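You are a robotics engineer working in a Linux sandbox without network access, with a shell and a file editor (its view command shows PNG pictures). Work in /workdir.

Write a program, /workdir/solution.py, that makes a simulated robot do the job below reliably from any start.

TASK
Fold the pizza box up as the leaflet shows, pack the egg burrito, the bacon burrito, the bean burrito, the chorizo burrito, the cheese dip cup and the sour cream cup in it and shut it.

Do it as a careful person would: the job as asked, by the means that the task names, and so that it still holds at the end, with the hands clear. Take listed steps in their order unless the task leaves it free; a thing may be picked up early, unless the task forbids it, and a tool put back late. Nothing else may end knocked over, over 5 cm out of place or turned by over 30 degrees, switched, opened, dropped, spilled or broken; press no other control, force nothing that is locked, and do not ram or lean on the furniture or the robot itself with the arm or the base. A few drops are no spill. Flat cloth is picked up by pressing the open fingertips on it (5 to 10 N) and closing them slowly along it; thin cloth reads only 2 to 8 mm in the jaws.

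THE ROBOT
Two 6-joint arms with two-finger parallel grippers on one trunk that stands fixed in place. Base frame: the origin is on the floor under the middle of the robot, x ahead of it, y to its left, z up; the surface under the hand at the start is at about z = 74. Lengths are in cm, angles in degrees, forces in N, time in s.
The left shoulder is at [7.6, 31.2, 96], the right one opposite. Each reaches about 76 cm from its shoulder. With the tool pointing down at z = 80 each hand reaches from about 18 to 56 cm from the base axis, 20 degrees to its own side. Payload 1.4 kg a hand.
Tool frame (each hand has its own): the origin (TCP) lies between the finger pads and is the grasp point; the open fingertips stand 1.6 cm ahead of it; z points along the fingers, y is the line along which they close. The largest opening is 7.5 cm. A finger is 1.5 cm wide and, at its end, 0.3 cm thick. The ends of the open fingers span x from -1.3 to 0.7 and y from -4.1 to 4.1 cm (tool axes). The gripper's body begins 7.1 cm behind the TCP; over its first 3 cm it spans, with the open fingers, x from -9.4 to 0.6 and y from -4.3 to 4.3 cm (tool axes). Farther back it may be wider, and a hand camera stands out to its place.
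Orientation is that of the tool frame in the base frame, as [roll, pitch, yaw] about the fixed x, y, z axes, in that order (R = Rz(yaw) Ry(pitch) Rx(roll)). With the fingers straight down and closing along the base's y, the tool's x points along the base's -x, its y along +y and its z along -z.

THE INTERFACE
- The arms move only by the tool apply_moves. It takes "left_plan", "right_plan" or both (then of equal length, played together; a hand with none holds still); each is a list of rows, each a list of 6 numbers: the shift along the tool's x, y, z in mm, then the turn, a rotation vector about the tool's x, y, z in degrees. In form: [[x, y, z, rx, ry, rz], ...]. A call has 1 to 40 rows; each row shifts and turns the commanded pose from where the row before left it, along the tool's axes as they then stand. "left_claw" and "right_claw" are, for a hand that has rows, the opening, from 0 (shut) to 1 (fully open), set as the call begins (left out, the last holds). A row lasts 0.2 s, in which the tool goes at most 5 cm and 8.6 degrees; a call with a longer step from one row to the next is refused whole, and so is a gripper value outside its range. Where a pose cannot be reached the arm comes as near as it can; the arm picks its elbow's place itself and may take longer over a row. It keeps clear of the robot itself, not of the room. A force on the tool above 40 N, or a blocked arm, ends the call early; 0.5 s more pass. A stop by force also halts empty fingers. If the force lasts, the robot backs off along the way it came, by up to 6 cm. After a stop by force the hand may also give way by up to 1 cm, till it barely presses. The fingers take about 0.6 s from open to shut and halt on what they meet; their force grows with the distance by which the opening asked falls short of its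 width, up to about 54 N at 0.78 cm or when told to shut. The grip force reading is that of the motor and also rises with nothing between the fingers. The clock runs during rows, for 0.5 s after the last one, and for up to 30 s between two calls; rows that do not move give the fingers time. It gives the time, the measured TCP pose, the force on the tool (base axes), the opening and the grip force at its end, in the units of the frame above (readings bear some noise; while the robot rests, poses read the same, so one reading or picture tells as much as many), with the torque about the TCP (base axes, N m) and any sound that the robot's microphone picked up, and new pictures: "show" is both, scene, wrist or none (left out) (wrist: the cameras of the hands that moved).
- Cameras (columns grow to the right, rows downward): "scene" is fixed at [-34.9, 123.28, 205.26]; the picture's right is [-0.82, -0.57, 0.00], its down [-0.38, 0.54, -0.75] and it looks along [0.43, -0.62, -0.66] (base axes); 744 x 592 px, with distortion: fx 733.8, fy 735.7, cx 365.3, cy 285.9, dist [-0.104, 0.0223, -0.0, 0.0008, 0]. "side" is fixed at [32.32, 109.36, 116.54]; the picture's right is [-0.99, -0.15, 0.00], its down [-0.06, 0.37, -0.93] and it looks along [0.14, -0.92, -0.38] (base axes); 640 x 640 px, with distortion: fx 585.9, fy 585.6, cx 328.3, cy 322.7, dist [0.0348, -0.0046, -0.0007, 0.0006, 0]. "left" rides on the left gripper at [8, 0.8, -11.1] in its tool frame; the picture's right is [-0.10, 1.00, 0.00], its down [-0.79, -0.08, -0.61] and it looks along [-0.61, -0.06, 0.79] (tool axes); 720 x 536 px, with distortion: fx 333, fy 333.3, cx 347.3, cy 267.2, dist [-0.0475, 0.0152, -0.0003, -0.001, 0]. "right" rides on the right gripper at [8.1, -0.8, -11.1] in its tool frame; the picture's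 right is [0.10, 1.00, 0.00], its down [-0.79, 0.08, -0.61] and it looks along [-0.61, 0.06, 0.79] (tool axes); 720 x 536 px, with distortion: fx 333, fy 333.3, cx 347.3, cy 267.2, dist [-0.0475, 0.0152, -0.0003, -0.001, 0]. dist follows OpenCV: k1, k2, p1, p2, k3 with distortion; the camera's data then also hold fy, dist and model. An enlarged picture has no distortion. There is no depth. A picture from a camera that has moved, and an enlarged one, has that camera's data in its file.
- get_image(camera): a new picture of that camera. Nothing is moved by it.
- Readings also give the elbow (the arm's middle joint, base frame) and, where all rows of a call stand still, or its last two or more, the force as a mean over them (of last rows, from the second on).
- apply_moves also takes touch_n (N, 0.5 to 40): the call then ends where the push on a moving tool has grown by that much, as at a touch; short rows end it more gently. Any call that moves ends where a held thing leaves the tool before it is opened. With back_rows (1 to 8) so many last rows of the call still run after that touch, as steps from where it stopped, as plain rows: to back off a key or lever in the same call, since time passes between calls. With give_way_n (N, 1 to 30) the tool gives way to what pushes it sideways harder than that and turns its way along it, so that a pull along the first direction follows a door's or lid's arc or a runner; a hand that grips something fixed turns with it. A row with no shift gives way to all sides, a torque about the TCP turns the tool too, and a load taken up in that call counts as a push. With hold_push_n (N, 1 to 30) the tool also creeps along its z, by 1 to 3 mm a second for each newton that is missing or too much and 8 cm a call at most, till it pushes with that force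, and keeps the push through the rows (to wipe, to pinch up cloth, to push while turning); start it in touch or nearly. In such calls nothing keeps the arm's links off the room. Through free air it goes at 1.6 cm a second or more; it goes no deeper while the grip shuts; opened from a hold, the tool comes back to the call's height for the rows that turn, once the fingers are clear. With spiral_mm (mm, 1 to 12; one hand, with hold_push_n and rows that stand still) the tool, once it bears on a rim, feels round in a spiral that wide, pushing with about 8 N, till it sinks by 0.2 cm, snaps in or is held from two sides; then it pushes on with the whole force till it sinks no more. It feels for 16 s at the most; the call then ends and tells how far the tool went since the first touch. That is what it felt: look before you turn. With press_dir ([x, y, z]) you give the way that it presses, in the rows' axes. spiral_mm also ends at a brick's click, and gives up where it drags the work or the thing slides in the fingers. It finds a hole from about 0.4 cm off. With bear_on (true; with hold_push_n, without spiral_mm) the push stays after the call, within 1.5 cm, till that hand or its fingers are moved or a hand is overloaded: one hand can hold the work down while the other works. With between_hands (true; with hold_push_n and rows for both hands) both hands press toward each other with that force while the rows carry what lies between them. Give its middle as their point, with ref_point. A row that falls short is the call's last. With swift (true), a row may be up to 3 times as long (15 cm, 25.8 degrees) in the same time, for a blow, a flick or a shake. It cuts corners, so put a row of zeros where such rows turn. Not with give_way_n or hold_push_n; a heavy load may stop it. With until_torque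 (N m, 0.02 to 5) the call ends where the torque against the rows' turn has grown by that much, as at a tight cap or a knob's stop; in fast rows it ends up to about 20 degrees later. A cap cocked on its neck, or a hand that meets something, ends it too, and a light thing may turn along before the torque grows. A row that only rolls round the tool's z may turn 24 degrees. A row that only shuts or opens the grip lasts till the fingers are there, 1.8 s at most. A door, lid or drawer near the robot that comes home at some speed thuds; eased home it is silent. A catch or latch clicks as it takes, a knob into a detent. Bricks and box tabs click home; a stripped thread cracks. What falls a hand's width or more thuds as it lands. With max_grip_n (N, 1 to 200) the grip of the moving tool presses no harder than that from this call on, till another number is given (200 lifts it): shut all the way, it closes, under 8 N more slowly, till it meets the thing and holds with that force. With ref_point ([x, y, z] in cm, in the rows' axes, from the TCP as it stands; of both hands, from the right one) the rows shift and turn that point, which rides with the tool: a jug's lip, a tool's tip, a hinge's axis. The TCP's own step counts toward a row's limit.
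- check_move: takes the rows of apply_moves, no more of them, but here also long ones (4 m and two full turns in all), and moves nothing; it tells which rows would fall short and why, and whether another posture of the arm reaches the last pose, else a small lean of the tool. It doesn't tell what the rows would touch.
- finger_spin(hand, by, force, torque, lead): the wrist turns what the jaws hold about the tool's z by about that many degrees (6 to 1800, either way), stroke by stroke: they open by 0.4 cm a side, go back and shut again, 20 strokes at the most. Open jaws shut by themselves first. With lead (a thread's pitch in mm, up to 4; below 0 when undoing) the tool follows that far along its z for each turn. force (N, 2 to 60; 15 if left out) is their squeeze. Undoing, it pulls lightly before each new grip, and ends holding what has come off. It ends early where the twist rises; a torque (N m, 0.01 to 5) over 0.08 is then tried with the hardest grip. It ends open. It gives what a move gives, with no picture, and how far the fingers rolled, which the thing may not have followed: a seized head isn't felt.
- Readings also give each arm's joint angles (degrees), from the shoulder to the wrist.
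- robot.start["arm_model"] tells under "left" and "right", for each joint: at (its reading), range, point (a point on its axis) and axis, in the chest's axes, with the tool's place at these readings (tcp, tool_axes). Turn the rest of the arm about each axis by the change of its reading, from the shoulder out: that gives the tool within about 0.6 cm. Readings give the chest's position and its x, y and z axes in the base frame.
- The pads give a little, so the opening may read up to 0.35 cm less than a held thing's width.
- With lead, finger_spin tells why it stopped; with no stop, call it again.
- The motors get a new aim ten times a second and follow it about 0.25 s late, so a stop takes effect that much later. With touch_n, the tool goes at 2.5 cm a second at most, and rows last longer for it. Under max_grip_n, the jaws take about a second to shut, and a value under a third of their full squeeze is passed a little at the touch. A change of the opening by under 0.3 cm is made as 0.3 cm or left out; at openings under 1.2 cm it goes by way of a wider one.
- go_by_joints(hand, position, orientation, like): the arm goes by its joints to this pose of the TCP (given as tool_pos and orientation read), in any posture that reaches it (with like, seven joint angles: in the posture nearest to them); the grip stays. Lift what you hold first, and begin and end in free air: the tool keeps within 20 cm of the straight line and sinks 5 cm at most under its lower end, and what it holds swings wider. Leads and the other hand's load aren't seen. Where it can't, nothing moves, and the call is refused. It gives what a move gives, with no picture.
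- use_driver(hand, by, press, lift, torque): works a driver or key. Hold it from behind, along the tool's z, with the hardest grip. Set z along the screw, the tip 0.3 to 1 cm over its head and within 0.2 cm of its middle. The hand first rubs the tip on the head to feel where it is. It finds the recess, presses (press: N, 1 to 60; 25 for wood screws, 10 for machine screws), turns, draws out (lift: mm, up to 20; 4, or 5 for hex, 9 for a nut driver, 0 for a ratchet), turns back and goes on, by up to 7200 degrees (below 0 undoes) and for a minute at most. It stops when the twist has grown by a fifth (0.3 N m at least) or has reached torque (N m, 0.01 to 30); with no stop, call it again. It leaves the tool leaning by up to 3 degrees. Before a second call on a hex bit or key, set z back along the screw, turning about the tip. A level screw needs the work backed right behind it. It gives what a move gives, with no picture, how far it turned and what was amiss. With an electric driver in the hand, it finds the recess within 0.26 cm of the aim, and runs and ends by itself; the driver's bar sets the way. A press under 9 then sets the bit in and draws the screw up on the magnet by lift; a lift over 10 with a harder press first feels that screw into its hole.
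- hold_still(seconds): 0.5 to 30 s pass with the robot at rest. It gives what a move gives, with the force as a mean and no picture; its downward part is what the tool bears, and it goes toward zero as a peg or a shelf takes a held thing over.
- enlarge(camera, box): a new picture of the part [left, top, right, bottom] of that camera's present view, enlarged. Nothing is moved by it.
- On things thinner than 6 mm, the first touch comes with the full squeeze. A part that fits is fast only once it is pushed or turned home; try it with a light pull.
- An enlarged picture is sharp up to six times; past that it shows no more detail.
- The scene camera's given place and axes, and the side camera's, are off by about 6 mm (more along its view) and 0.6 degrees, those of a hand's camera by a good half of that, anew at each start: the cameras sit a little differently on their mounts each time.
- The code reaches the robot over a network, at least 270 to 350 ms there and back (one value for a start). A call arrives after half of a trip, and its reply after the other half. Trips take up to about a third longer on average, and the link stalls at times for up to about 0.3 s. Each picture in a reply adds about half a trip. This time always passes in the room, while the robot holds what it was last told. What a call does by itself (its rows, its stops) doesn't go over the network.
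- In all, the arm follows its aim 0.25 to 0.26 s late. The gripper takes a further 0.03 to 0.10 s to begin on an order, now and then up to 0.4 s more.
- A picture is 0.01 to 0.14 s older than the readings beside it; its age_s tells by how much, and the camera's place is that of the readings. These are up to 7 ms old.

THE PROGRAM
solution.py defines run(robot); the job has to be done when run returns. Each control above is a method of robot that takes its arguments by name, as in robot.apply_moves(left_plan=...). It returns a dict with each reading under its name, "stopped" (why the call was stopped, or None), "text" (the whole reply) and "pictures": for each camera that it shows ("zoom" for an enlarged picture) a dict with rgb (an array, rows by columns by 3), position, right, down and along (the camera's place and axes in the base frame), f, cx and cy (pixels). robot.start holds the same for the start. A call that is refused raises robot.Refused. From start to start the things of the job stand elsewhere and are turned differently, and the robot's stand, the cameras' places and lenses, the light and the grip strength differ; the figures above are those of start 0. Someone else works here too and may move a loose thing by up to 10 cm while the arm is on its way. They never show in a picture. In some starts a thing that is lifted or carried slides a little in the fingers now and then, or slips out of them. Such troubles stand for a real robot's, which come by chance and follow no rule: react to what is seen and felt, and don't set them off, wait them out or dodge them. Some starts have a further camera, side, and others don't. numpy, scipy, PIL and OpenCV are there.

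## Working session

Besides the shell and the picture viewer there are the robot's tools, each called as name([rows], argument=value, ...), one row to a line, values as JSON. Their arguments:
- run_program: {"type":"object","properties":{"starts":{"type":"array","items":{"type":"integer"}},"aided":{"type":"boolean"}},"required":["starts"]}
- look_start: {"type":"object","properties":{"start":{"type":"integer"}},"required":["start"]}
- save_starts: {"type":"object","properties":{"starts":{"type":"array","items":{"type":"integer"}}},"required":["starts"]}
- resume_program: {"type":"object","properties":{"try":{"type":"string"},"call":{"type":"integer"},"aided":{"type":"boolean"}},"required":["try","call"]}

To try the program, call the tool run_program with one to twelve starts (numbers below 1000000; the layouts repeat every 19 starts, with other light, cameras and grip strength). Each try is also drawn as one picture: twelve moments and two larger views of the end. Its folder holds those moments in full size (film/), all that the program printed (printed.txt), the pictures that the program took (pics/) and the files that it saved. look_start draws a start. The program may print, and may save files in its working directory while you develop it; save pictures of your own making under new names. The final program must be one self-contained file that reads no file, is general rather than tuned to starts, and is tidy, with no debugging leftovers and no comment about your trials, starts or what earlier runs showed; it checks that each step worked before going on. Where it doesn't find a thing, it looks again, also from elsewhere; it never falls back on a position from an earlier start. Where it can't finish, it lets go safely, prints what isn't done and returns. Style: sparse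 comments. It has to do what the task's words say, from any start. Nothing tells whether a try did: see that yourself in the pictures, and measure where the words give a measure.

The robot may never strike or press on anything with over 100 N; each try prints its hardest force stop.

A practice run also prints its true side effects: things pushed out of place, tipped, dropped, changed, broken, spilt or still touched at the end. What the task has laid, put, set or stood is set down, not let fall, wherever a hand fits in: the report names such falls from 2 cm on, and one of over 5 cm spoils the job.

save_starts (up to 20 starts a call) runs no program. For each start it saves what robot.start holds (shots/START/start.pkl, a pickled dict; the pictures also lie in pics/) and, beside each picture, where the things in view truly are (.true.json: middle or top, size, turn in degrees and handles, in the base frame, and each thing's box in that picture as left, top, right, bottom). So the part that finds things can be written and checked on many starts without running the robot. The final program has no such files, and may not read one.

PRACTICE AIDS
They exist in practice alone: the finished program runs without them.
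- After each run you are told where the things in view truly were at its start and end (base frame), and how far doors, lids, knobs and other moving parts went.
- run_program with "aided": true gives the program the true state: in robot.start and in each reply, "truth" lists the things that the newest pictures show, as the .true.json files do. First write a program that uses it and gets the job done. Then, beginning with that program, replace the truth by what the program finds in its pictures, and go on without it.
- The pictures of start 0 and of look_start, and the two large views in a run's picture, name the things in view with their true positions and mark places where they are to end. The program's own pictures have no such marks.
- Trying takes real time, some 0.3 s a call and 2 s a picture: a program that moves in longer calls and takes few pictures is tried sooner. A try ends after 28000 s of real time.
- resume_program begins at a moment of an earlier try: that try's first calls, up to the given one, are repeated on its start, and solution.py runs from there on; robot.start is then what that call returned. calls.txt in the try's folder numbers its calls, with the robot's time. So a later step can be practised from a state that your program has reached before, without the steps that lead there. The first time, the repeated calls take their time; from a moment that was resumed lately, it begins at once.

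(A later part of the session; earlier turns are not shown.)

```bash
cd /workdir; cat dev/lib0.py; cat solution.py
```

```text
import numpy as np, pickle, math
from scipy.spatial.transform import Rotation as Rot

def rotv(v): return Rot.from_rotvec(np.radians(np.asarray(v, float))).as_matrix()
def Rz(a): return rotv([0, 0, a])
def Ry(a): return rotv([0, a, 0])
def Rx(a): return rotv([a, 0, 0])
def unit(v):
    v = np.asarray(v, float); return v / np.linalg.norm(v)
def frame(z, y=None, x=None):
    z = unit(z)
    if y is not None:
        x = unit(np.cross(y, z))
    else:
        x = unit(np.asarray(x, float) - z * np.dot(x, z))
    return np.column_stack([x, np.cross(z, x), z])
DOWN = np.diag([-1., 1, -1])
LO = np.array([-148, -88, 2, -88, 2, -118.]); HI = np.array([173, 118, 175, 88, 178, 118.])
def ik(side, p, R):
    sg = 1 if side == 'left' else -1
    w = np.asarray(p) - 4.4 * R[:, 0] - 16.63 * R[:, 2]
    d = w[:2] - [6, 30 * sg]
    az = math.atan2(d[1], d[0])
    Rl = Rz(-math.degrees(az)) @ R
    z = Rl[:, 2]
    yaw = math.asin(np.clip(z[1], -1, 1))
    pitch = math.atan2(-z[2], z[0])
    R0 = Ry(math.degrees(pitch)) @ Rz(math.degrees(yaw)) @ np.array([[0, 0, 1.], [0, 1, 0], [-1, 0, 0]])
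    E = R0.T @ Rl
    roll = math.atan2(E[1, 0], E[0, 0])
    r = np.hypot(*d) - 2 - 7.4 * math.cos(pitch); h = w[2] - 96 + 7.4 * math.sin(pitch)
    L1, L2 = 26.4, math.hypot(24.5, 6); D = math.hypot(r, h)
    slack = L1 + L2 - D
    c = np.clip((L1 ** 2 + D ** 2 - L2 ** 2) / (2 * L1 * D), -1, 1)
    a1 = math.atan2(h, r) + math.acos(c)
    e = np.array([L1 * math.cos(a1), L1 * math.sin(a1)])
    a2 = math.atan2(h - e[1], r - e[0]) - math.atan2(6, 24.5)
    q2 = 90 - math.degrees(a1); q4 = 90 - math.degrees(a2) - q2
    q5 = math.degrees(pitch) + math.degrees(a2)
    q = np.array([-sg * math.degrees(az), q2, q4, q5, 90 + sg * math.degrees(yaw), -sg * math.degrees(roll)])
    return q, min(slack * 4, (q - LO).min(), (HI - q).min())


NOM = []; DRAG = np.array([.25, .8, .55, .55, .5, .4])
KJ = np.array([80, 80, 80, 10, 10, 10.])
def fk(side, q):
    sg = 1 if side == 'left' else -1
    R = Rz(-sg * q[0]); p = np.array([6, 30. * sg, 96]) + R @ [2, 0, 0]
    J = [(np.array([6, 30. * sg, 96]), np.array([0, 0, -sg])), (p, R[:, 1])]
    R = R @ Ry(q[1]); p = p + R @ [0, 0, 26.4]; J.append((p, R[:, 1]))
    R = R @ Ry(q[2] - 90); p = p + R @ [24.5, 0, 6]; J.append((p, R[:, 1]))
    R = R @ Ry(q[3]); p = p + R @ [7.4, 0, 0]; J.append((p, sg * R[:, 2]))
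    R = R @ Rz(sg * (q[4] - 90)) @ np.array([[0, 0, 1.], [0, 1, 0], [-1, 0, 0]]); J.append((p, -sg * R[:, 2]))
    R = R @ Rz(-sg * q[5])
    return p + R @ [4.4, 0, 16.63], R, J
def loaded(side, p, R, F, at=None):
    """the command under which the tool stays at p, R while it pushes with F at the point at"""
    q, _ = ik(side, p, R); J = fk(side, q)[2]; at = p if at is None else at
    tau = np.array([np.dot(np.cross(a, (at - o) / 100), F) for o, a in J])
    o = fk(side, q + np.degrees(tau / KJ))[:2]; NOM.append((o[0], p, R)); del NOM[:-200]
    return o
def tip(side, P, R, F=(0, 0, 0), n=None, off=(0, 0, 1.6)):
    P = np.asarray(P, float)
    w = loaded(side, P - R @ np.asarray(off, float), R, np.asarray(F, float), P)
    return (*w, n) if n else w
DATA = []; FROM = []; CHECK = []
class Bot:
    def __init__(s, robot):
        s.r = robot; s.last = robot.start; s.cmd = {}; s.n = 0; s.least = 3; s.cams = dict(robot.start.get('pictures') or {})
        for h in ('left', 'right'): s.cmd[h] = s.meas(h)
        s.sent = dict(s.cmd); s.slip = {h: np.zeros(6) for h in s.cmd}
        s.truth = {t['name']: t for t in robot.start.get('truth', [])}
        if robot.start['t'] > 0:
            import glob
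            for f in sorted(glob.glob('/workdir/runs/*/data.pkl')):
                for d in pickle.load(open(f, 'rb')):
                    if np.linalg.norm(d[1] - s.meas(d[0])[0]) < .25 and f.split('/')[-2][:3] in FROM:
                        s.cmd[d[0]] = (d[3], d[4]); s.sent[d[0]], s.slip[d[0]] = d[8:] if len(d) > 8 else ((d[3], d[4]), np.zeros(6))
            print('resumed', [np.round(s.cmd[h][0] - s.meas(h)[0], 1) for h in s.cmd])
    def meas(s, h):
        return np.array(s.last[h + '_tool_pos']), Rot.from_euler('xyz', s.last[h + '_orientation'], degrees=True).as_matrix()
    def rows(s, h, way, v, w):
        p, R = s.cmd[h]; out = []
        for (p1, R1, *k) in way:
            p1 = np.asarray(p1, float)
            rv = Rot.from_matrix(R.T @ R1).as_rotvec()
            n = k[0] if k else max(1, math.ceil(max(np.linalg.norm(p1 - p) / v, np.degrees(np.linalg.norm(rv)) / w)))
            n = max(n, math.ceil(np.linalg.norm(p1 - p) / 3.4), math.ceil(np.degrees(np.linalg.norm(rv)) / 6.5))
            for i in range(1, n + 1):
                out.append((p + (p1 - p) * i / n, R @ Rot.from_rotvec(rv * i / n).as_matrix()))
            p, R = p1, R1
        return out
    def go(s, left=None, right=None, v=3.0, w=7.0, lc=None, rc=None, show=None, tag='', **kw):
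        P = {h: s.rows(h, way, v, w) for h, way in (('left', left), ('right', right)) if way is not None}
        n = max(len(x) for x in P.values())
        for h in P:
            m = min((ik(h, p, R) for p, R in P[h]), key=lambda t: t[1])
            if m[1] < 0: raise RuntimeError(f'REACH {h} {np.round(m[0])} {m[1]:.1f} {tag}')
        for h in P: P[h] += [P[h][-1]] * (n - len(P[h]))
        for i in range(n):
            at = {h: P[h][i] if h in P else s.cmd[h] for h in ('left', 'right')}
            g = min(gap(at['left'], at['right']), *(bar(h, *at[h]) for h in P))
            if g < s.least - .5: s.least = g; print(f'   gap {g:.1f} arms {gap(at["left"], at["right"]):.1f} at #{s.n + 1} {tag} row {i}', [np.round(at[h][0]) for h in P])
        for i in range(0, n, 40):
            a = dict(kw)
            for h in P:
                p, R = s.sent[h]; rows = []; q0 = ik(h, *s.cmd[h])[0]
                for o in P[h][i:i + 40]:
                    q = ik(h, *o)[0]; s.slip[h] = np.clip(s.slip[h] + np.clip((q - q0) / .3, -1, 1), -1, 1); q0 = q
                    p1, R1 = fk(h, q + s.slip[h] * DRAG)[:2]; NOM.append((p1, *next((n[1:] for n in NOM[::-1] if np.linalg.norm(n[0] - o[0]) < 1e-6), o)))
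                    rows.append([*(R.T @ (p1 - p) * 10), *np.degrees(Rot.from_matrix(R.T @ R1).as_rotvec())]); p, R = p1, R1
                a[h + '_plan'] = [[round(float(x), 4) for x in r] for r in rows]; s.cmd[h] = o; s.sent[h] = (p, R)
                c = lc if h == 'left' else rc
                if c is not None: a[h + '_claw'] = c
            if show and i + 40 >= n: a['show'] = show
            if CHECK: builtins.print('CHECK', s.r.check_move(**{k: x for k, x in a.items() if k.endswith('plan')})['text'], file=_txt)
            s.take(s.r.apply_moves(**a))
            if 'out of reach' in s.last['text']: raise RuntimeError('SHORT ' + tag)
            if 'now the measured one' in s.last['text']:
                for h in P: s.cmd[h] = s.sent[h] = s.meas(h); s.slip[h] *= 0
            if s.last['stopped']: break
        s.report(P, tag)
        return s.last
    def take(s, r):
        s.n += 1; builtins.print('#', s.n, r.get('stopped'), r['text'], file=_txt, flush=True)
        if 'left_tool_pos' in r: s.last = r
        extra = [l for l in r['text'].split('\n') if l and not l.startswith(('left_', 'right_', 't:', 'chest', 'head', 'left joints', 'right joints', 'stops so far'))]
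        if extra and 'left_tool_pos' in r: print('   TXT', extra)
        for t in r.get('truth', []) or []: s.truth[t['name']] = t
        return r
    def report(s, hs, tag):
        for h in hs:
            p, R = s.meas(h); pc, Rc = s.cmd[h]
            DATA.append((h, p, R, pc, Rc, s.last[h + '_joint angles'], s.last[h + '_contact_force'], s.last[h + '_wrist_torque'], s.sent[h], s.slip[h].copy())); pickle.dump(DATA, open('data.pkl', 'wb'))
            print(f"#{s.n} {tag} {h[0]} p={np.round(p,1)} err={np.round(p-pc,1)} F={np.round(s.force(h)[:3],1)} w={s.last[h+'_gripper_width']} g={s.last[h+'_gripper_force']}")
    def force(s, h):
        p, R = s.meas(h); q, _ = ik(h, p, R); qc, _ = ik(h, *s.cmd[h]); at = p + 1.6 * R[:, 2]
        A = np.array([[*np.cross(a, (at - o) / 100), a @ R[:, 0]] for o, a in fk(h, q)[2]])
        w = 1 / np.array([.4, .7, 1., .1, .1, .07])
        A = np.vstack([A * w[:, None], [0, 0, 0, 1 / (.01 + .05 * s.last[h + '_gripper_width'])]])
        return np.linalg.lstsq(A, np.append(np.radians(qc - q) * KJ * w, 0), rcond=None)[0]
    def pic(s, cam): return s.take(s.r.get_image(camera=cam))['pictures'][cam]
    def zoom(s, cam, box): return s.take(s.r.enlarge(camera=cam, box=[int(x) for x in box]))['pictures']['zoom']
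    def zoom_at(s, cam, P, rad):
        if cam not in s.cams: s.cams[cam] = s.pic(cam)
        c = s.cams[cam]; d = np.asarray(P) - c['position']; z = d @ c['along']
        u = c['cx'] + c['f'] * (d @ c['right']) / z; v = c['cy'] + c['f'] * (d @ c['down']) / z; k = c['f'] * rad / z
        H, W = c['rgb'].shape[:2]
        return s.zoom(cam, [max(0, u - k), max(0, v - k * .8), min(W, u + k), min(H, v + k * .8)])
    def box(s):
        t = s.truth['pizza box']; c = np.array([*t['centre'][:2], 74.0]); R = Rz(t['yaw'])
        return (lambda u, v, z=0: c + R @ [u, v, z]), R
    def angles(s, k=0):
        print('   ', ' '.join(''.join(w[0] for w in n[10:].split()) + '=' + format(t['now'], f'.{k}f') for n, t in s.truth.items() if 'now' in t and abs(t['now']) > .9), s.truth['pizza box']['centre'], s.truth['pizza box']['yaw'], s.truth['pizza box']['tilt'])

def lean(az, tilt, roll=0):
    """tool leaning by tilt so that it points toward azimuth az; camera side toward az+180+roll"""
    return Rz(az) @ Ry(-tilt) @ Rz(roll) @ DOWN
import builtins
_log = open('log.txt', 'w'); _txt = open('text.txt', 'w')
def print(*a): builtins.print(*a, file=_log, flush=True)

def settle(b, h, p, R, tol=.15, n=4, **kw):
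    """bring the measured pose to p, R by correcting the command"""
    b.go(**{h: [(p, R)]}, **kw)
    for i in range(n):
        pm, Rm = b.meas(h); e = p - pm
        if np.linalg.norm(e) < tol: break
        pc, Rc = b.cmd[h]
        b.go(**{h: [(pc + e * .9, Rc, 2)]}, tag='fix')
def hold(b, h, P, R, F, off=(0, 0, 1.6)):
    off = np.asarray(off, float)
    b.go(**{h: [(P + [0, 0, 1.2] - R @ off, R)]})
    b.go(**{h: [(P + [0, 0, -1.2] - R @ off, R, 10)]})
    pm, Rm = b.meas(h)
    b.go(**{h: [(*loaded(h, pm, R, np.array([0, 0, -F]), pm + R @ off), 10)]}, tag='hold')
def az_of(h, P): return math.degrees(math.atan2(P[1] - (30 if h == 'left' else -30), P[0] - 6))

def best(h, p, Rs): return max(Rs, key=lambda R: ik(h, p, R)[1])
np.set_printoptions(suppress=True)

HAND = np.array([(0, y, 0, .8) for y in (-3.8, 3.8)] + [(x, y, -8, 1.6) for x in (-8.9, -4.4, -1.4) for y in (-5.7, 0, 5.7)] + [(-2, y, -4, 1.5) for y in (-4, 4)]
                + [(-4.4, 0, -12, 3.8), (-4.4, 0, -16.6, 3.6), (4, 0, -11.5, 1.2), (9.2, .8, -12, 2.5)])
def balls(h, p, R):
    sg = 1 if h == 'left' else -1; q = ik(h, p, R)[0]; J = fk(h, q)[2]
    Ru = Rz(-sg * q[0]) @ Ry(q[1]); Rf = Ru @ Ry(q[2] - 90); Rw = Rf @ Ry(q[3])
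    parts = [(p, R * [1, sg, 1], HAND), (J[3][0], Rw, np.array([(0, 0, 0, 4.2), (7.2, 0, 4.8, 4.2)])),
             (J[2][0], Rf, np.array([(0, 0, 0, 5.2), (3, 0, 6, 4.6)] + [(x, 0, 6, 4.8) for x in (8, 12, 16, 20)])),
             (J[2][0], Ru, np.array([(0, 0, z, 5) for z in (-5, -10, -15)]))]
    return np.vstack([o + L[:, :3] @ M.T for o, M, L in parts]), np.concatenate([L[:, 3] for o, M, L in parts])
def gap(l, r):
    A, ra = balls('left', *l); B, rb = balls('right', *r)
    return (np.linalg.norm(A[:, None] - B, axis=2) - ra[:, None] - rb).min()
def bar(h, p, R):
    c, r = balls(h, p, R); c, r = c[:19], r[:19]
    return (np.hypot(np.maximum(c[:, 0] - 16.6, 0), np.maximum(np.maximum(83.5 - c[:, 2], c[:, 2] - 92), 0)) - r).min()
up=np.array([0,0,1.])
def hover(h,p,R,z=12,a=20): return p+[0,0,z],Rz(az_of(h,p))@Ry(-a)@Rz(-az_of(h,p))@R

def push(b, h, P, R, F, tag='', tol=.35, Fmax=11, n=4, off=(0, 0, 1.6), it=3):
    """push the fingertip to P against a load along F, adding force while it lags"""
    F = np.asarray(F, float); d = unit(F); f = np.linalg.norm(F)
    for i in range(it):
        b.go(**{h: [tip(h, P, R, d * f, n=n if i == 0 else 2, off=off)]}, tag=tag)
        p, Rm = b.meas(h); lag = (P - p - Rm @ np.asarray(off)) @ d
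        if lag < tol or f >= Fmax: break
        f = min(Fmax, f + min(1.5, lag * 1.3))
    return f
import sys; sys.path.insert(0,'/workdir/dev')
from ops import *
def run(robot):
    FROM.append('050'); b=Bot(robot); b.pic('scene'); W,B=b.box(); h='right'; g='left'; v=B[:,1]
    def look(): b.pic(h); b.angles(1)
    p,R,P,Q=seat_plan(b,h)
    b.go(left=[(*b.cmd[g],2),*rise(g,*b.cmd[g],88)],lc=.5,max_grip_n=200)
    travel(b,g,*tcp(P+up*3+v*6,Q),lc=0)
    b.go(right=[(*b.cmd[h],3)],rc=3.5/7.5)
    b.go(right=[(p+v*.6,R,10)]); look()
    b.go(right=[(p,R,8)],rc=.8/7.5,tag='light'); look()
    b.go(right=[(p,R,3)],tag='light'); look()
    W,B=b.box(); p,R,P,Q=seat_plan(b,h)
    b.go(left=[tcp(P+up*1.5,Q,(-.3,0,1.6))]); b.pic(g)
    for N in (3,8,14,20,26):
        b.go(left=[(*bearable(g,*tcp(P,Q,(-.3,0,1.6)),-up*N,P)[:2],6)],tag='top'); look()
    b.pic(g)
    b.go(right=[(p,R,6)],rc=2/7.5,tag='open'); look()
    b.go(right=[(p,R,6)],rc=0,tag='close'); look()
    release(b,g)
    b.go(right=[(p,R,3),(p+up*7,R,5)],rc=.6,max_grip_n=200,tag='off'); look()
```

```bash
cd /workdir; cat dev/ops.py; cat dev/lg.sh; cat dev/mont.py
```

```text
from lib0 import *
Z=74.0; ZOOM=[]
def low(h,p,R):
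    c,r=balls(h,p,R); return (c[2:,2]-r[2:]).min()-Z
def margin(h,p,R,F=(0,0,0),at=None):
    pc,Rc=loaded(h,p,R,np.asarray(F,float),at)
    return min(ik(h,p,R)[1],ik(h,pc,Rc)[1],5*min(bar(h,p,R),bar(h,pc,Rc)),10*low(h,p,R)+10)
def park(b,h):
    sg=1 if h=='left' else -1; p,R=b.meas(h)
    travel(b,h,np.array([30,42.*sg,95]),Rz(az_of(h,[30,42*sg]))@DOWN)
def easy(h,p,R,m=3,shift=9):
    """the pose, leaning outward as far as the arm needs"""
    A=Rz(az_of(h,p))
    for a in range(0,61,3):
        Q=A@Ry(-a)@A.T@R; o=p+[min(shift,max(0,3-bar(h,p,Q))),0,0]
        if ik(h,o,Q)[1]>m: return o,Q
    return p,R
def rise(h,p,R,z):
    return [easy(h,p+up*dz,R,shift=dz*.4) for dz in np.linspace(0,z-p[2],int((z-p[2])/3)+2)[1:]] if z>p[2] else []
def travel(b,h,p1,R1,z=88,**kw):
    """up, over by joint interpolation, down"""
    A=[b.cmd[h]]+rise(h,*b.cmd[h],z); Cc=rise(h,p1,R1,z)[::-1]+[(p1,R1)]
    qa,qc=ik(h,*A[-1])[0],ik(h,*Cc[0])[0]
    n=int(max(np.abs(qa-qc).max()/7,np.linalg.norm(A[-1][0]-Cc[0][0])/4))+1
    b.go(**{h:A[1:]+[(*easy(h,*fk(h,qa+(qc-qa)*i/n)[:2],m=0),1) for i in range(1,n)]+Cc},**kw)
def bearable(h,p,R,F,at):
    """the command for as much of F as the arm can bear here, and that share"""
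    q=ik(h,p,R)[0]
    for k in np.arange(1,-.01,-.05):
        pc,Rc=loaded(h,p,R,np.asarray(F,float)*k,at); qc,m=ik(h,pc,Rc)
        if np.linalg.norm(pc-p)<12 and m>1 and bar(h,pc,Rc)>.3 and np.abs(qc-q)[3:].max()<10: break
    return pc,Rc,k
def plan_crease(H0,d,hands,span=(-7,-3.5,0,3.5,7),rmax=45):
    ax=np.cross(d,up); o=[]
    for h in hands:
        for s in span:
            H=H0+ax*s
            for sg in (1,-1):
                for lam in range(-30,31,5):
                    R0=frame(-up,y=sg*d)@Ry(lam); m=99; k=1
                    for rho,w,ins,N in ((-12,6.4,-1.6,0),(-3,5.85,.3,25),(18,5.5,0,24),(rmax,5.2,0,9),(0,0,0,8),(45,0,0,5)):
                        R=rotv(ax*rho)@R0; P=H-d*ins; p=P-R@[0,-sg*w/2,1.6]
                        m=min(m,margin(h,p,R))
                        if m>0: k=min(k,bearable(h,p,R,-up*N,P)[2])
                    o.append((float(round(min(m,6)+k*20*(m>0)-abs(lam)*.05-abs(s)*.1,1)),h,s,sg,lam,round(m),float(round(k,2))))
    o.sort(reverse=True); print('plan',o[0]); return o[0][:5]
def crease(b,H0,d,L,hands,N=25,rmax=45,then=None,**kw):
    ax=np.cross(d,up); _,h,s,sg,lam=plan_crease(H0,d,hands,rmax=rmax,**kw); H=H0+ax*s
    C=h[0]+'c'; R0=frame(-up,y=sg*d)@Ry(lam); cx=-.3-np.sign(lam)*.7
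    def pose(P,w,rho,N,share=1,n=None,Fin=0):
        R=rotv(ax*rho)@R0; p=P-R@[cx,-sg*w/2,1.6]
        o=bearable(h,p,R,-up*N-d*Fin,P+R@[0,sg*w/2*(1-share),0])[:2]; return (*o,n) if n else o
    def width(): return b.last[h+'_gripper_width']
    def inner(z=None):
        p,R=b.meas(h); P=p+R@[cx,-sg*width()/2,1.6]
        return P if z is None else np.array([*P[:2],z[2]])
    def roll(): return np.degrees(np.arcsin(sg*b.meas(h)[1][2,1]))
    def look(): b.pic(h); b.angles()
    def go(*way,c=None,**k): b.go(**{h:list(way)},**({} if c is None else {C:c/7.5}),**k)
    w=L+.9; r0=-12; P=H+d*(L+1.1-w)+up*1.3
    travel(b,h,*pose(P+up*1.2,w,r0,0),**{C:w/7.5},max_grip_n=200)
    e=P+up*1.2-inner(); e[2]=0; P0=P+e*.7
    go(pose(P0-up*1.,w,r0,0,n=6),pose(P0-up*.5,w,r0,3,0,2),tag='touch')
    P=inner(); P0=P.copy(); f=2.5
    for i in range(4):
        go(pose(P0-d*1.8,w,r0,3,0,6 if i==0 else 3,f),tag='slide'); moved=(P0-inner())@d
        if moved>1.5: break
        f+=min(1.2,(2.-moved)*1.2)
    look()
    P=inner(); lo=None; r0=-6; P=P-up*np.radians(6)*w
    for i in range(12):
        go(pose(P,w,r0,N,0,8 if i==0 else 1,2),tag='press'); tq=sg*(b.meas(h)[1].T@b.last[h+'_wrist_torque'])[0]
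        print('   level',round(r0,1),round(roll()-r0,1),round(tq,2))
        if tq>-.1 and lo is not None: break
        if tq<-.3: lo=r0
        st=-2. if lo is None else 1.2 if tq<-.55 else .5
        r0+=st; P=P-up*np.radians(st)*w/2
    r0-=max(0,tq-.1)
    go(pose(P,w-.2,r0,N,0,4,2),c=0,max_grip_n=7,tag='nip')
    P=inner(P); w=width()
    go(pose(P,w,r0,N,.1,3,3),pose(P+d*.2,w-.2,r0+3,N,1,5,4),pose(P+d*(w-L),L,r0+27,N-1,1,8,3),c=0,max_grip_n=15,tag='lift'); look()
    rho=27
    for it in range(5):
        P=inner(P); w=6.2 if it else 7.2
        go(pose(P,w,r0+rho,14,1,2,-1),pose(P,w,r0-2,20,1,rho//7+1),c=w,max_grip_n=200,tag='back')
        go(pose(P,5.4,r0,23,1,3),c=0,max_grip_n=16 if it==0 else 24,tag='close'); look()
        if width()<1.5: break
        if width()>5.6: P=inner(P); go(pose(P+d*.4,5.3,r0,23,1,3,1),c=5.0,max_grip_n=200,tag='seat')
        P=inner(P); w=width()+.25; rho=rmax
        go(pose(P,w,r0+18,21,1,5),pose(P,w,r0+rmax,14,1,7,-1),c=0,max_grip_n=18 if it==0 else 24,tag='up'); look()
        if b.last[h+'_gripper_force']<4: print('MISSED'); p,R=b.meas(h); go((p,R,5),*rise(h,p,R,82)); look(); return None
        if width()<3.9: break
    P=inner(P)
    go(pose(P,0,r0+rmax,12,1,4),c=0,max_grip_n=40,tag='pinch'); look(); P=inner(P)
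    go(pose(P,0,r0+49,5,1,4),tag='over'); look()
    go(pose(P,0,r0,0,1,8),tag='ease')
    if then:
        b.pic(h); W,B=b.box(); c,yaw=then; T=Rz(yaw)@B.T; p,R=b.cmd[h]
        go((np.array([*c,74])+T@(p-W(0,0,0))+up*.4,T@R),v=1.5,w=3,tag='carry')
    p,R=b.cmd[h]; go((p,R,2),*rise(h,p,R,84),c=5.5,tag='off'); look()
    return h

def tcp(P,R,off=(0,0,1.6)): return np.asarray(P,float)-R@np.asarray(off,float),R
def other(h): return 'left' if h=='right' else 'right'
def stances(h,P,tilts=(0,12,24,36),rolls=(0,45,-45,90,-90)):
    return [(t,lean(az_of(h,P),t,r)) for t in tilts for r in rolls]
def press(b,h,spots,N,avoid):
    """hold the card down at one of the spots, clear of the other hand's poses"""
    o=[]
    for i,P in enumerate(spots):
        for az in range(0,360,45):
            for t in (0,12,24):
                for r in range(0,360,45):
                    if t==0 and az: continue
                    R=lean(az,t,r); p,_=tcp(P,R); m=margin(h,p,R)
                    if m<3: continue
                    pc,Rc,k=bearable(h,p,R,-up*N,P)
                    g=min(gap(*((x,a) if h=='left' else (a,x))) for a in avoid for x in ((p,R),(pc,Rc)))
                    o.append((min(m,10)*.3+min(g,6)+k*15-t*.05-i*.3,i,R,m,g,k))
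    sc,i,R,m,g,k=max(o,key=lambda t:t[0]); P=spots[i]; print('press',i,round(m),round(g,1),round(k,2))
    travel(b,h,*tcp(P+up*1.5,R),**{h[0]+'c':0},max_grip_n=200)
    b.go(**{h:[(*tcp(P-up*.7,R),4),(*bearable(h,*tcp(P,R),-up*N,P)[:2],6)]},tag='hold')
def release(b,h):
    p,R=b.meas(h); b.go(**{h:[(p,R,4),*rise(h,p,R,84)]},tag='release')
def ear_path(b,h,su,sv,top=142):
    W,B=b.box(); H=W(su*10.9,sv*10.3,4.); e=B[:,1]*sv; o=[]
    for sg,r in ((1,3.6),(-1,4.1)):
        for t in (0,6,12,18):
            T=rotv(-B[:,1]*t*np.sign(B[:,0]@(H-[6,30 if h=='left' else -30,0]))); way=[]
            for th in np.linspace(0,top,15):
                Q=Rz(th*su*sv); way.append((H+Q@e*r,T@Q@frame(-up,x=-sg*e)))
            o.append((min(8,*(margin(h,*x) for x in way))-t*.15+sg*.2,sg,t,way))
    m,sg,t,way=max(o,key=lambda x:x[0]); print('ear',h,su,sv,round(m,1),sg,t)
    return way
def ear(b,h,su,sv,top=142):
    way=ear_path(b,h,su,sv,top); C=h[0]+'c'; W,B=b.box(); p,R=way[0]
    travel(b,h,p+B[:,0]*su*.6,R,z=84,**{C:.6},max_grip_n=200); b.pic(h)
    b.go(**{h:[(p,R,3)],C:0},max_grip_n=25,tag='pinch'); b.pic(h); b.angles()
    b.go(**{h:way},tag='ear'); b.pic(h); b.angles()
    b.go(**{h:way[:7:-1]},tag='back'); p,R=way[8]
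    b.go(**{h:[(p,R,2),*rise(h,p,R,84)],C:.35},max_grip_n=200,tag='out'); b.pic(h); b.angles()

def pair(h,x,a): return gap(*((x,a) if h=='left' else (a,x)))
def grip_wall(b,h,spots,avoid,N=12):
    """pinch an upright wall at one of the spots (point on the wall, outward normal, how far out it leans there)"""
    o=[]
    for i,(P,n,out) in enumerate(spots):
        for sg in (1,-1):
            for lam in range(-35,36,7):
                R=frame(-up,y=sg*n)@Ry(lam); m=min(margin(h,P,R),margin(h,P+up*4,R))
                if m<2: continue
                pc,Rc,k=bearable(h,P,R,-up*N,P)
                g=min([9]+[pair(h,x,a) for a in avoid for x in ((P,R),(pc,Rc))])
                o.append((min(m,10)*.3+min(g,6)+k*10-abs(lam)*.05-i*.3,i,R,m,g,k,sg,lam))
    sc,i,R,m,g,k,sg,lam=max(o,key=lambda t:t[0]); P,n,out=spots[i]; print('grip',i,round(m),round(g,1),round(k,2),sg,lam); C=h[0]+'c'
    travel(b,h,P+n*out+up*4.5,R,**{C:.6},max_grip_n=200)
    b.go(**{h:[(P+n*out,R,4)]}); b.pic(h)
    b.go(**{h:[(P,R,6)],C:0},max_grip_n=45,tag='grip')
    return P,R
def bear(h,P,R,N=12,n=5): return (*bearable(h,P,R,-up*N,P)[:2],n)
def front_plan(b,h):
    W,B=b.box(); v=B[:,1]; ax=B[:,0]
    def dirn(a): return -v*np.cos(np.radians(a))+up*np.sin(np.radians(a))
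    H=W(0,-10.65,.15)
    def grip(phi,psi): return H+dirn(phi)*5.8+dirn(psi)*3.9
    path=[(38,60),(50,66),(60,73),(70,82),(80,92),(90,102),(96,110)]
    def Rof(psi,sg,l): return rotv(ax*(90-psi))@frame(-up,y=v*sg)@Ry(l)
    sg,l=max(((sg,l) for sg in (1,-1) for l in (-20,-10,0,10,20)),key=lambda c:min(8,*(margin(h,*tcp(H+dirn(f)*r,Rof(45,*c),(0,-c[0]*3.5,1.6))) for f,r in ((5,13),(40,8),(90,4))))-abs(c[1])*.1)
    return H,dirn,grip,path,(lambda s:Rof(s,sg,l)),sg
def front_up(b,h):
    W,B=b.box(); v=B[:,1]; C=h[0]+'c'; g=other(h)
    H,dirn,grip,path,Rof,sg=front_plan(b,h)
    G,RG=grip_wall(b,g,[(W(su*10.6,vv,3.3),B[:,0]*su,.6) for vv in (5,8) for su in (-1,1)],[(W(0,-9,4),Rof(90)),(W(0,-7,10),Rof(90))])
    b.pic('scene'); b.angles()
    R=Rof(45); P=H-v*13.4+up*2.3; off=(-.3,-sg*3.5,1.6)
    travel(b,h,*tcp(P,R,off),**{C:7/7.5},max_grip_n=200)
    b.go(**{g:[(G+up*6,RG,6)]},tag='tilt'); b.pic(h); b.pic('side'); b.angles()
    b.go(**{h:[tip(h,P+v*3.6,R,v*1.5,6,off)]},tag='slide'); b.pic(h)
    b.go(**{g:[(G,RG,6),bear(g,G,RG)]},tag='down'); b.pic(h); b.pic('side'); b.angles()
    for fs in (((20,9.5,1,2.5),(30,8.8,.7,3),(40,8,.5,3.5)),((55,7.3,0,4),(70,6.9,0,4.5),(82,6.7,0,4.5),(91,6.7,0,4.5))):
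        b.go(**{h:[tip(h,H+dirn(f)*r,R,-dirn(f)*c+dirn(f+90)*t,4,off) for f,r,c,t in fs]},tag='lift'); b.pic(h); b.pic('side'); b.angles()
    p=b.cmd[h][0]
    b.go(**{h:[(p-v*7-up*.5,R,6),easy(h,p-v*11+up*4,R)]},tag='off'); b.pic(h); b.angles()
    if b.truth['pizza box front wall']['now']<30: raise RuntimeError('front')
    return G,RG
def upright(b,g,G,RG,a=12,N=12):
    W,B=b.box(); su=np.sign((G-W(0,0))@B[:,0]); T=rotv(-B[:,1]*su*a); O=G-up*3.2
    b.go(**{g:[bear(g,O+T@(G-O),T@RG,N)]},tag='upright')
def front_over(b,h,G,RG):
    W,B=b.box(); v=B[:,1]; ax=B[:,0]; C=h[0]+'c'; g=other(h); su=np.sign((G-W(0,0))@ax)
    def at(y,z): return W(0,-10.65+y,z)
    def arc(a,r=4.6): return at(.3+r*np.sin(np.radians(a)),5.8+r*np.cos(np.radians(a)))
    def nrm(a): return v*np.cos(np.radians(a))-up*np.sin(np.radians(a))
    def Rof(t,sg,l): return rotv(ax*t)@frame(-up,y=v*sg)@Ry(l)
    sg,l=max(((sg,l) for sg in (1,-1) for l in (-20,-10,0,10,20)),key=lambda c:min(8,*(margin(h,at(y,z),Rof(t,*c)) for y,z,t in ((-12,9,15),(2,9,15),(0,3,0))))-abs(c[1])*.1)
    def pose(P,F,t=15,w=6.6,n=3): return tip(h,P,Rof(t,sg,l),F,n,off=(0,sg*w/2,1.6))
    def look(): b.pic(h); b.pic('side'); b.angles()
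    travel(b,h,*pose(at(-9,7.5),(0,0,0))[:2],z=90,**{C:6.6/7.5})
    b.go(**{h:[pose(at(-6,9),v*1),pose(at(-3,10),v*2),pose(arc(-8),v*3)]},tag='stop'); look()
    upright(b,g,G,RG)
    b.go(**{h:[pose(arc(a),nrm(a)*4.5) for a in (15,35,55,75)]},tag='over'); look()
    p,R=b.meas(g); b.go(**{g:[(p,R,4)]}); b.go(**{g:[(p,R,2),*rise(g,p,R,85)],g[0]+'c':.45},max_grip_n=200,tag='leave'); look()
    G,RG=grip_wall(b,g,[(W(-su*10.6,vv,3.3),-B[:,0]*su,.8) for vv in (5,8)],[(at(0,3),Rof(0,sg,l)),b.meas(h)]); look()
    upright(b,g,G,RG); look()
    for part,w in (((90,105),6.6),((120,135),5.8),((150,),4.5)):
        b.go(**{h:[pose(arc(a),nrm(a)*5,15-(a-90)*.15,w) for a in part],C:w/7.5},tag='over'); look()
    R=Rof(0,sg,l)
    b.go(**{h:[(at(.35,3.4),R,8)],C:0},max_grip_n=40,tag='squeeze'); look()
    b.go(**{h:[(*loaded(h,at(.35,3.4),R,-up*10),6)]},tag='down'); look()
    b.go(**{h:[(at(.35,3.4),R,3),(at(.35,10),R,5)],C:.6},max_grip_n=200,tag='off'); look()
def flat_path(b,h,su,vv=-6):
    W,B=b.box(); d=-B[:,0]*su; o=[]
    pts=[(-3.6,4.2,0,0),(-1.5,4.2,.5,0),(.6,4.3,2,0),(2.4,3.8,3,-2),(3.6,2.6,2,-4),(4.1,1.4,1,-5),(4.2,.5,0,-7)]
    for az in range(0,360,45):
        for t in (0,10,20):
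            for r in range(0,360,45):
                if t==0 and az: continue
                R=lean(az,t,r); P=[W(su*10.15,vv,z)+d*y for y,z,*_ in pts]
                m=min(margin(h,*tcp(x,R)) for x in (P[0],P[-1])); g=min(pair(h,tcp(x,R),b.meas(other(h))) for x in (P[0],P[3],P[-1]))
                o.append((min(m,10)*.3+min(g,6)+R[:,2]@d*4+abs(R[:,0]@d)-t*.03,R,P))
    sc,R,P=max(o,key=lambda t:t[0])
    return [tip(h,x,R,d*fy+up*fz,3) for x,(_,_,fy,fz) in zip(P,pts)]
def flatten(b,h,su,wait=0):
    way=flat_path(b,h,su)
    travel(b,h,*way[0][:2],z=85,**{h[0]+'c':0})
    b.go(**{h:way[1:]},tag='flat'); b.pic(h); b.angles()
    if wait: b.r.hold_still(seconds=wait)
    b.go(**{h:[(*x[:2],1) for x in way[-2::-1]]},tag='back'); b.pic(h); b.angles()
def seat_plan(b,h):
    W,B=b.box(); g=other(h); v=B[:,1]; ax=B[:,0]; o=[]
    for su in (1,-1):
      for ur,ul in ((5,-6),(6,-8),(7.5,-8)):
        for sg in (1,-1):
          for l in (-30,-15,0,15,30):
            R=frame(-up,y=v*sg)@Ry(l); p=W(su*ur,-10.3,3.); m=margin(h,p,R)
            if m<2: continue
            for sx in (1,-1):
              for t in (0,12,24):
                for t2 in (0,15):
                  Q=rotv(-ax*t2)@rotv(-v*su*t)@frame(-up,x=v*sx); P=W(su*ul,-10.1,5.9); q,_=tcp(P,Q,(-.3,0,1.6)); m2=margin(g,q,Q)
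                  if m2<2: continue
                  qc,Qc,k=bearable(g,q,Q,-up*22,P); gp=min(pair(h,(p,R),x) for x in ((q,Q),(qc,Qc)))
                  o.append((min(m,m2,8)*.3+min(gp,5)+k*10-abs(l)*.03-t*.04-t2*.05+ul*.1,p,R,P,Q,(su,ur,ul,sg,l,sx,t,t2,round(gp,1),k)))
    r=max(o,key=lambda t:t[0]); print('seat',r[-1]); return r[1:5]
#!/bin/bash
d=$(ls -d /workdir/runs/* | tail -1); [ -n "$1" ] && d=$(ls -d /workdir/runs/$1* | tail -1)
echo $d; sed 's/ err=[^]]*]//; s/\[ */[/g; s/  */ /g' $d/log.txt | cut -c1-170
import sys,cv2,numpy as np,glob
# usage: mont.py run cols width names...
run=sys.argv[1]; cols=int(sys.argv[2]); W=int(sys.argv[3])
d=glob.glob(f'/workdir/runs/{run}_*')[0]
fs=[]
for n in sys.argv[4:]:
    fs+=sorted(glob.glob(f'{d}/pics/{n}*.png')) or sorted(glob.glob(f'{d}/{n}*.png')) or sorted(glob.glob(f'{d}/{n}*.jpg'))
H=int(W*0.77); ims=[]
for f in fs:
    im=cv2.imread(f); s=min(W/im.shape[1],H/im.shape[0]); im=cv2.resize(im,None,fx=s,fy=s,interpolation=cv2.INTER_AREA)
    c=np.zeros((H,W,3),np.uint8); c[:im.shape[0],:im.shape[1]]=im[:H,:W]
    cv2.putText(c,f.split('/')[-1][:-4],(4,16),0,0.55,(0,0,255),2); ims.append(c)
while len(ims)%cols: ims.append(ims[0]*0)
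cv2.imwrite('/tmp/a.png',np.vstack([np.hstack(ims[i:i+cols]) for i in range(0,len(ims),cols)]))
```

```bash
cd /workdir; ls; ls start0 start0/pics; ls runs | tail -20; cat shots/10/pics/*scene*.true.json | python3 -m json.tool | head -220 | tr -d ' \n'; echo
```

```text
dev
log.txt
pics
runs
shots
solution.py
start0
start0:
pics

start0/pics:
000_left.json
000_left.png
000_right.json
000_right.png
000_scene.json
000_scene.png
000_side.json
000_side.png
037_start10
037_start12
038_start10
038_start12
039_start10
040_start10
041_start10
042_start10
043_start10
044_start10
045_start10
046_start10
047_start10
048_start10
049_start10
050_start10
051_start10
052_start10
053_start10
054_start10
{"time_s":0.0,"things":[{"name":"pizzabox","centre":[39.1,-0.7,74.1],"size":[20.3,21.3,0.3],"yaw":25.0,"tilt":0,"foot_top_z":[74.0,74.3],"box":[374,262,483,329]},{"name":"eggburrito","centre":[30.6,-44.4,75.8],"size":[11.2,4.2,3.6],"yaw":-110.0,"tilt":0,"foot_top_z":[74.0,77.6],"box":[249,404,315,461]},{"name":"pizzaboxinside","top":[39.0,-0.6,74.3],"size":[17.6,17.6],"yaw":25.0},{"name":"baconburrito","centre":[26.3,-29.7,75.8],"size":[11.2,4.2,3.6],"yaw":110.0,"tilt":0,"foot_top_z":[74.0,77.6],"box":[289,336,318,389]},{"name":"beanburrito","centre":[58.6,-35.5,75.8],"size":[11.2,4.2,3.6],"yaw":59.0,"tilt":0,"foot_top_z":[74.0,77.6],"box":[441,422,506,476]},{"name":"chorizoburrito","centre":[43.3,-40.5,75.8],"size":[11.2,4.2,3.6],"yaw":118.0,"tilt":0,"foot_top_z":[74.0,77.6],"box":[353,408,384,475]},{"name":"cheesedipcup","centre":[61.8,28.2,75.7],"size":[4.4,4.4,3.5],"yaw":-179.0,"tilt":0,"foot_top_z":[74.0,77.5],"box":[546,230,560,244]},{"name":"sourcreamcup","centre":[72.3,32.2,75.7],"size":[4.4,4.4,3.5],"yaw":-144.0,"tilt":0,"foot_top_z":[74.0,77.5]},{"name":"pizzaboxrightlidwing","centre":[38.5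,28.5,74.1],"handles":[[39.5,30.4,74.1]],"moves":"turns","axis":[0.43,-0.91,0.0],"pivot":[36.7,27.2,74.1],"now":0.0,"shut_open":[90.0,0.0],"box":[445,207,473,248
```

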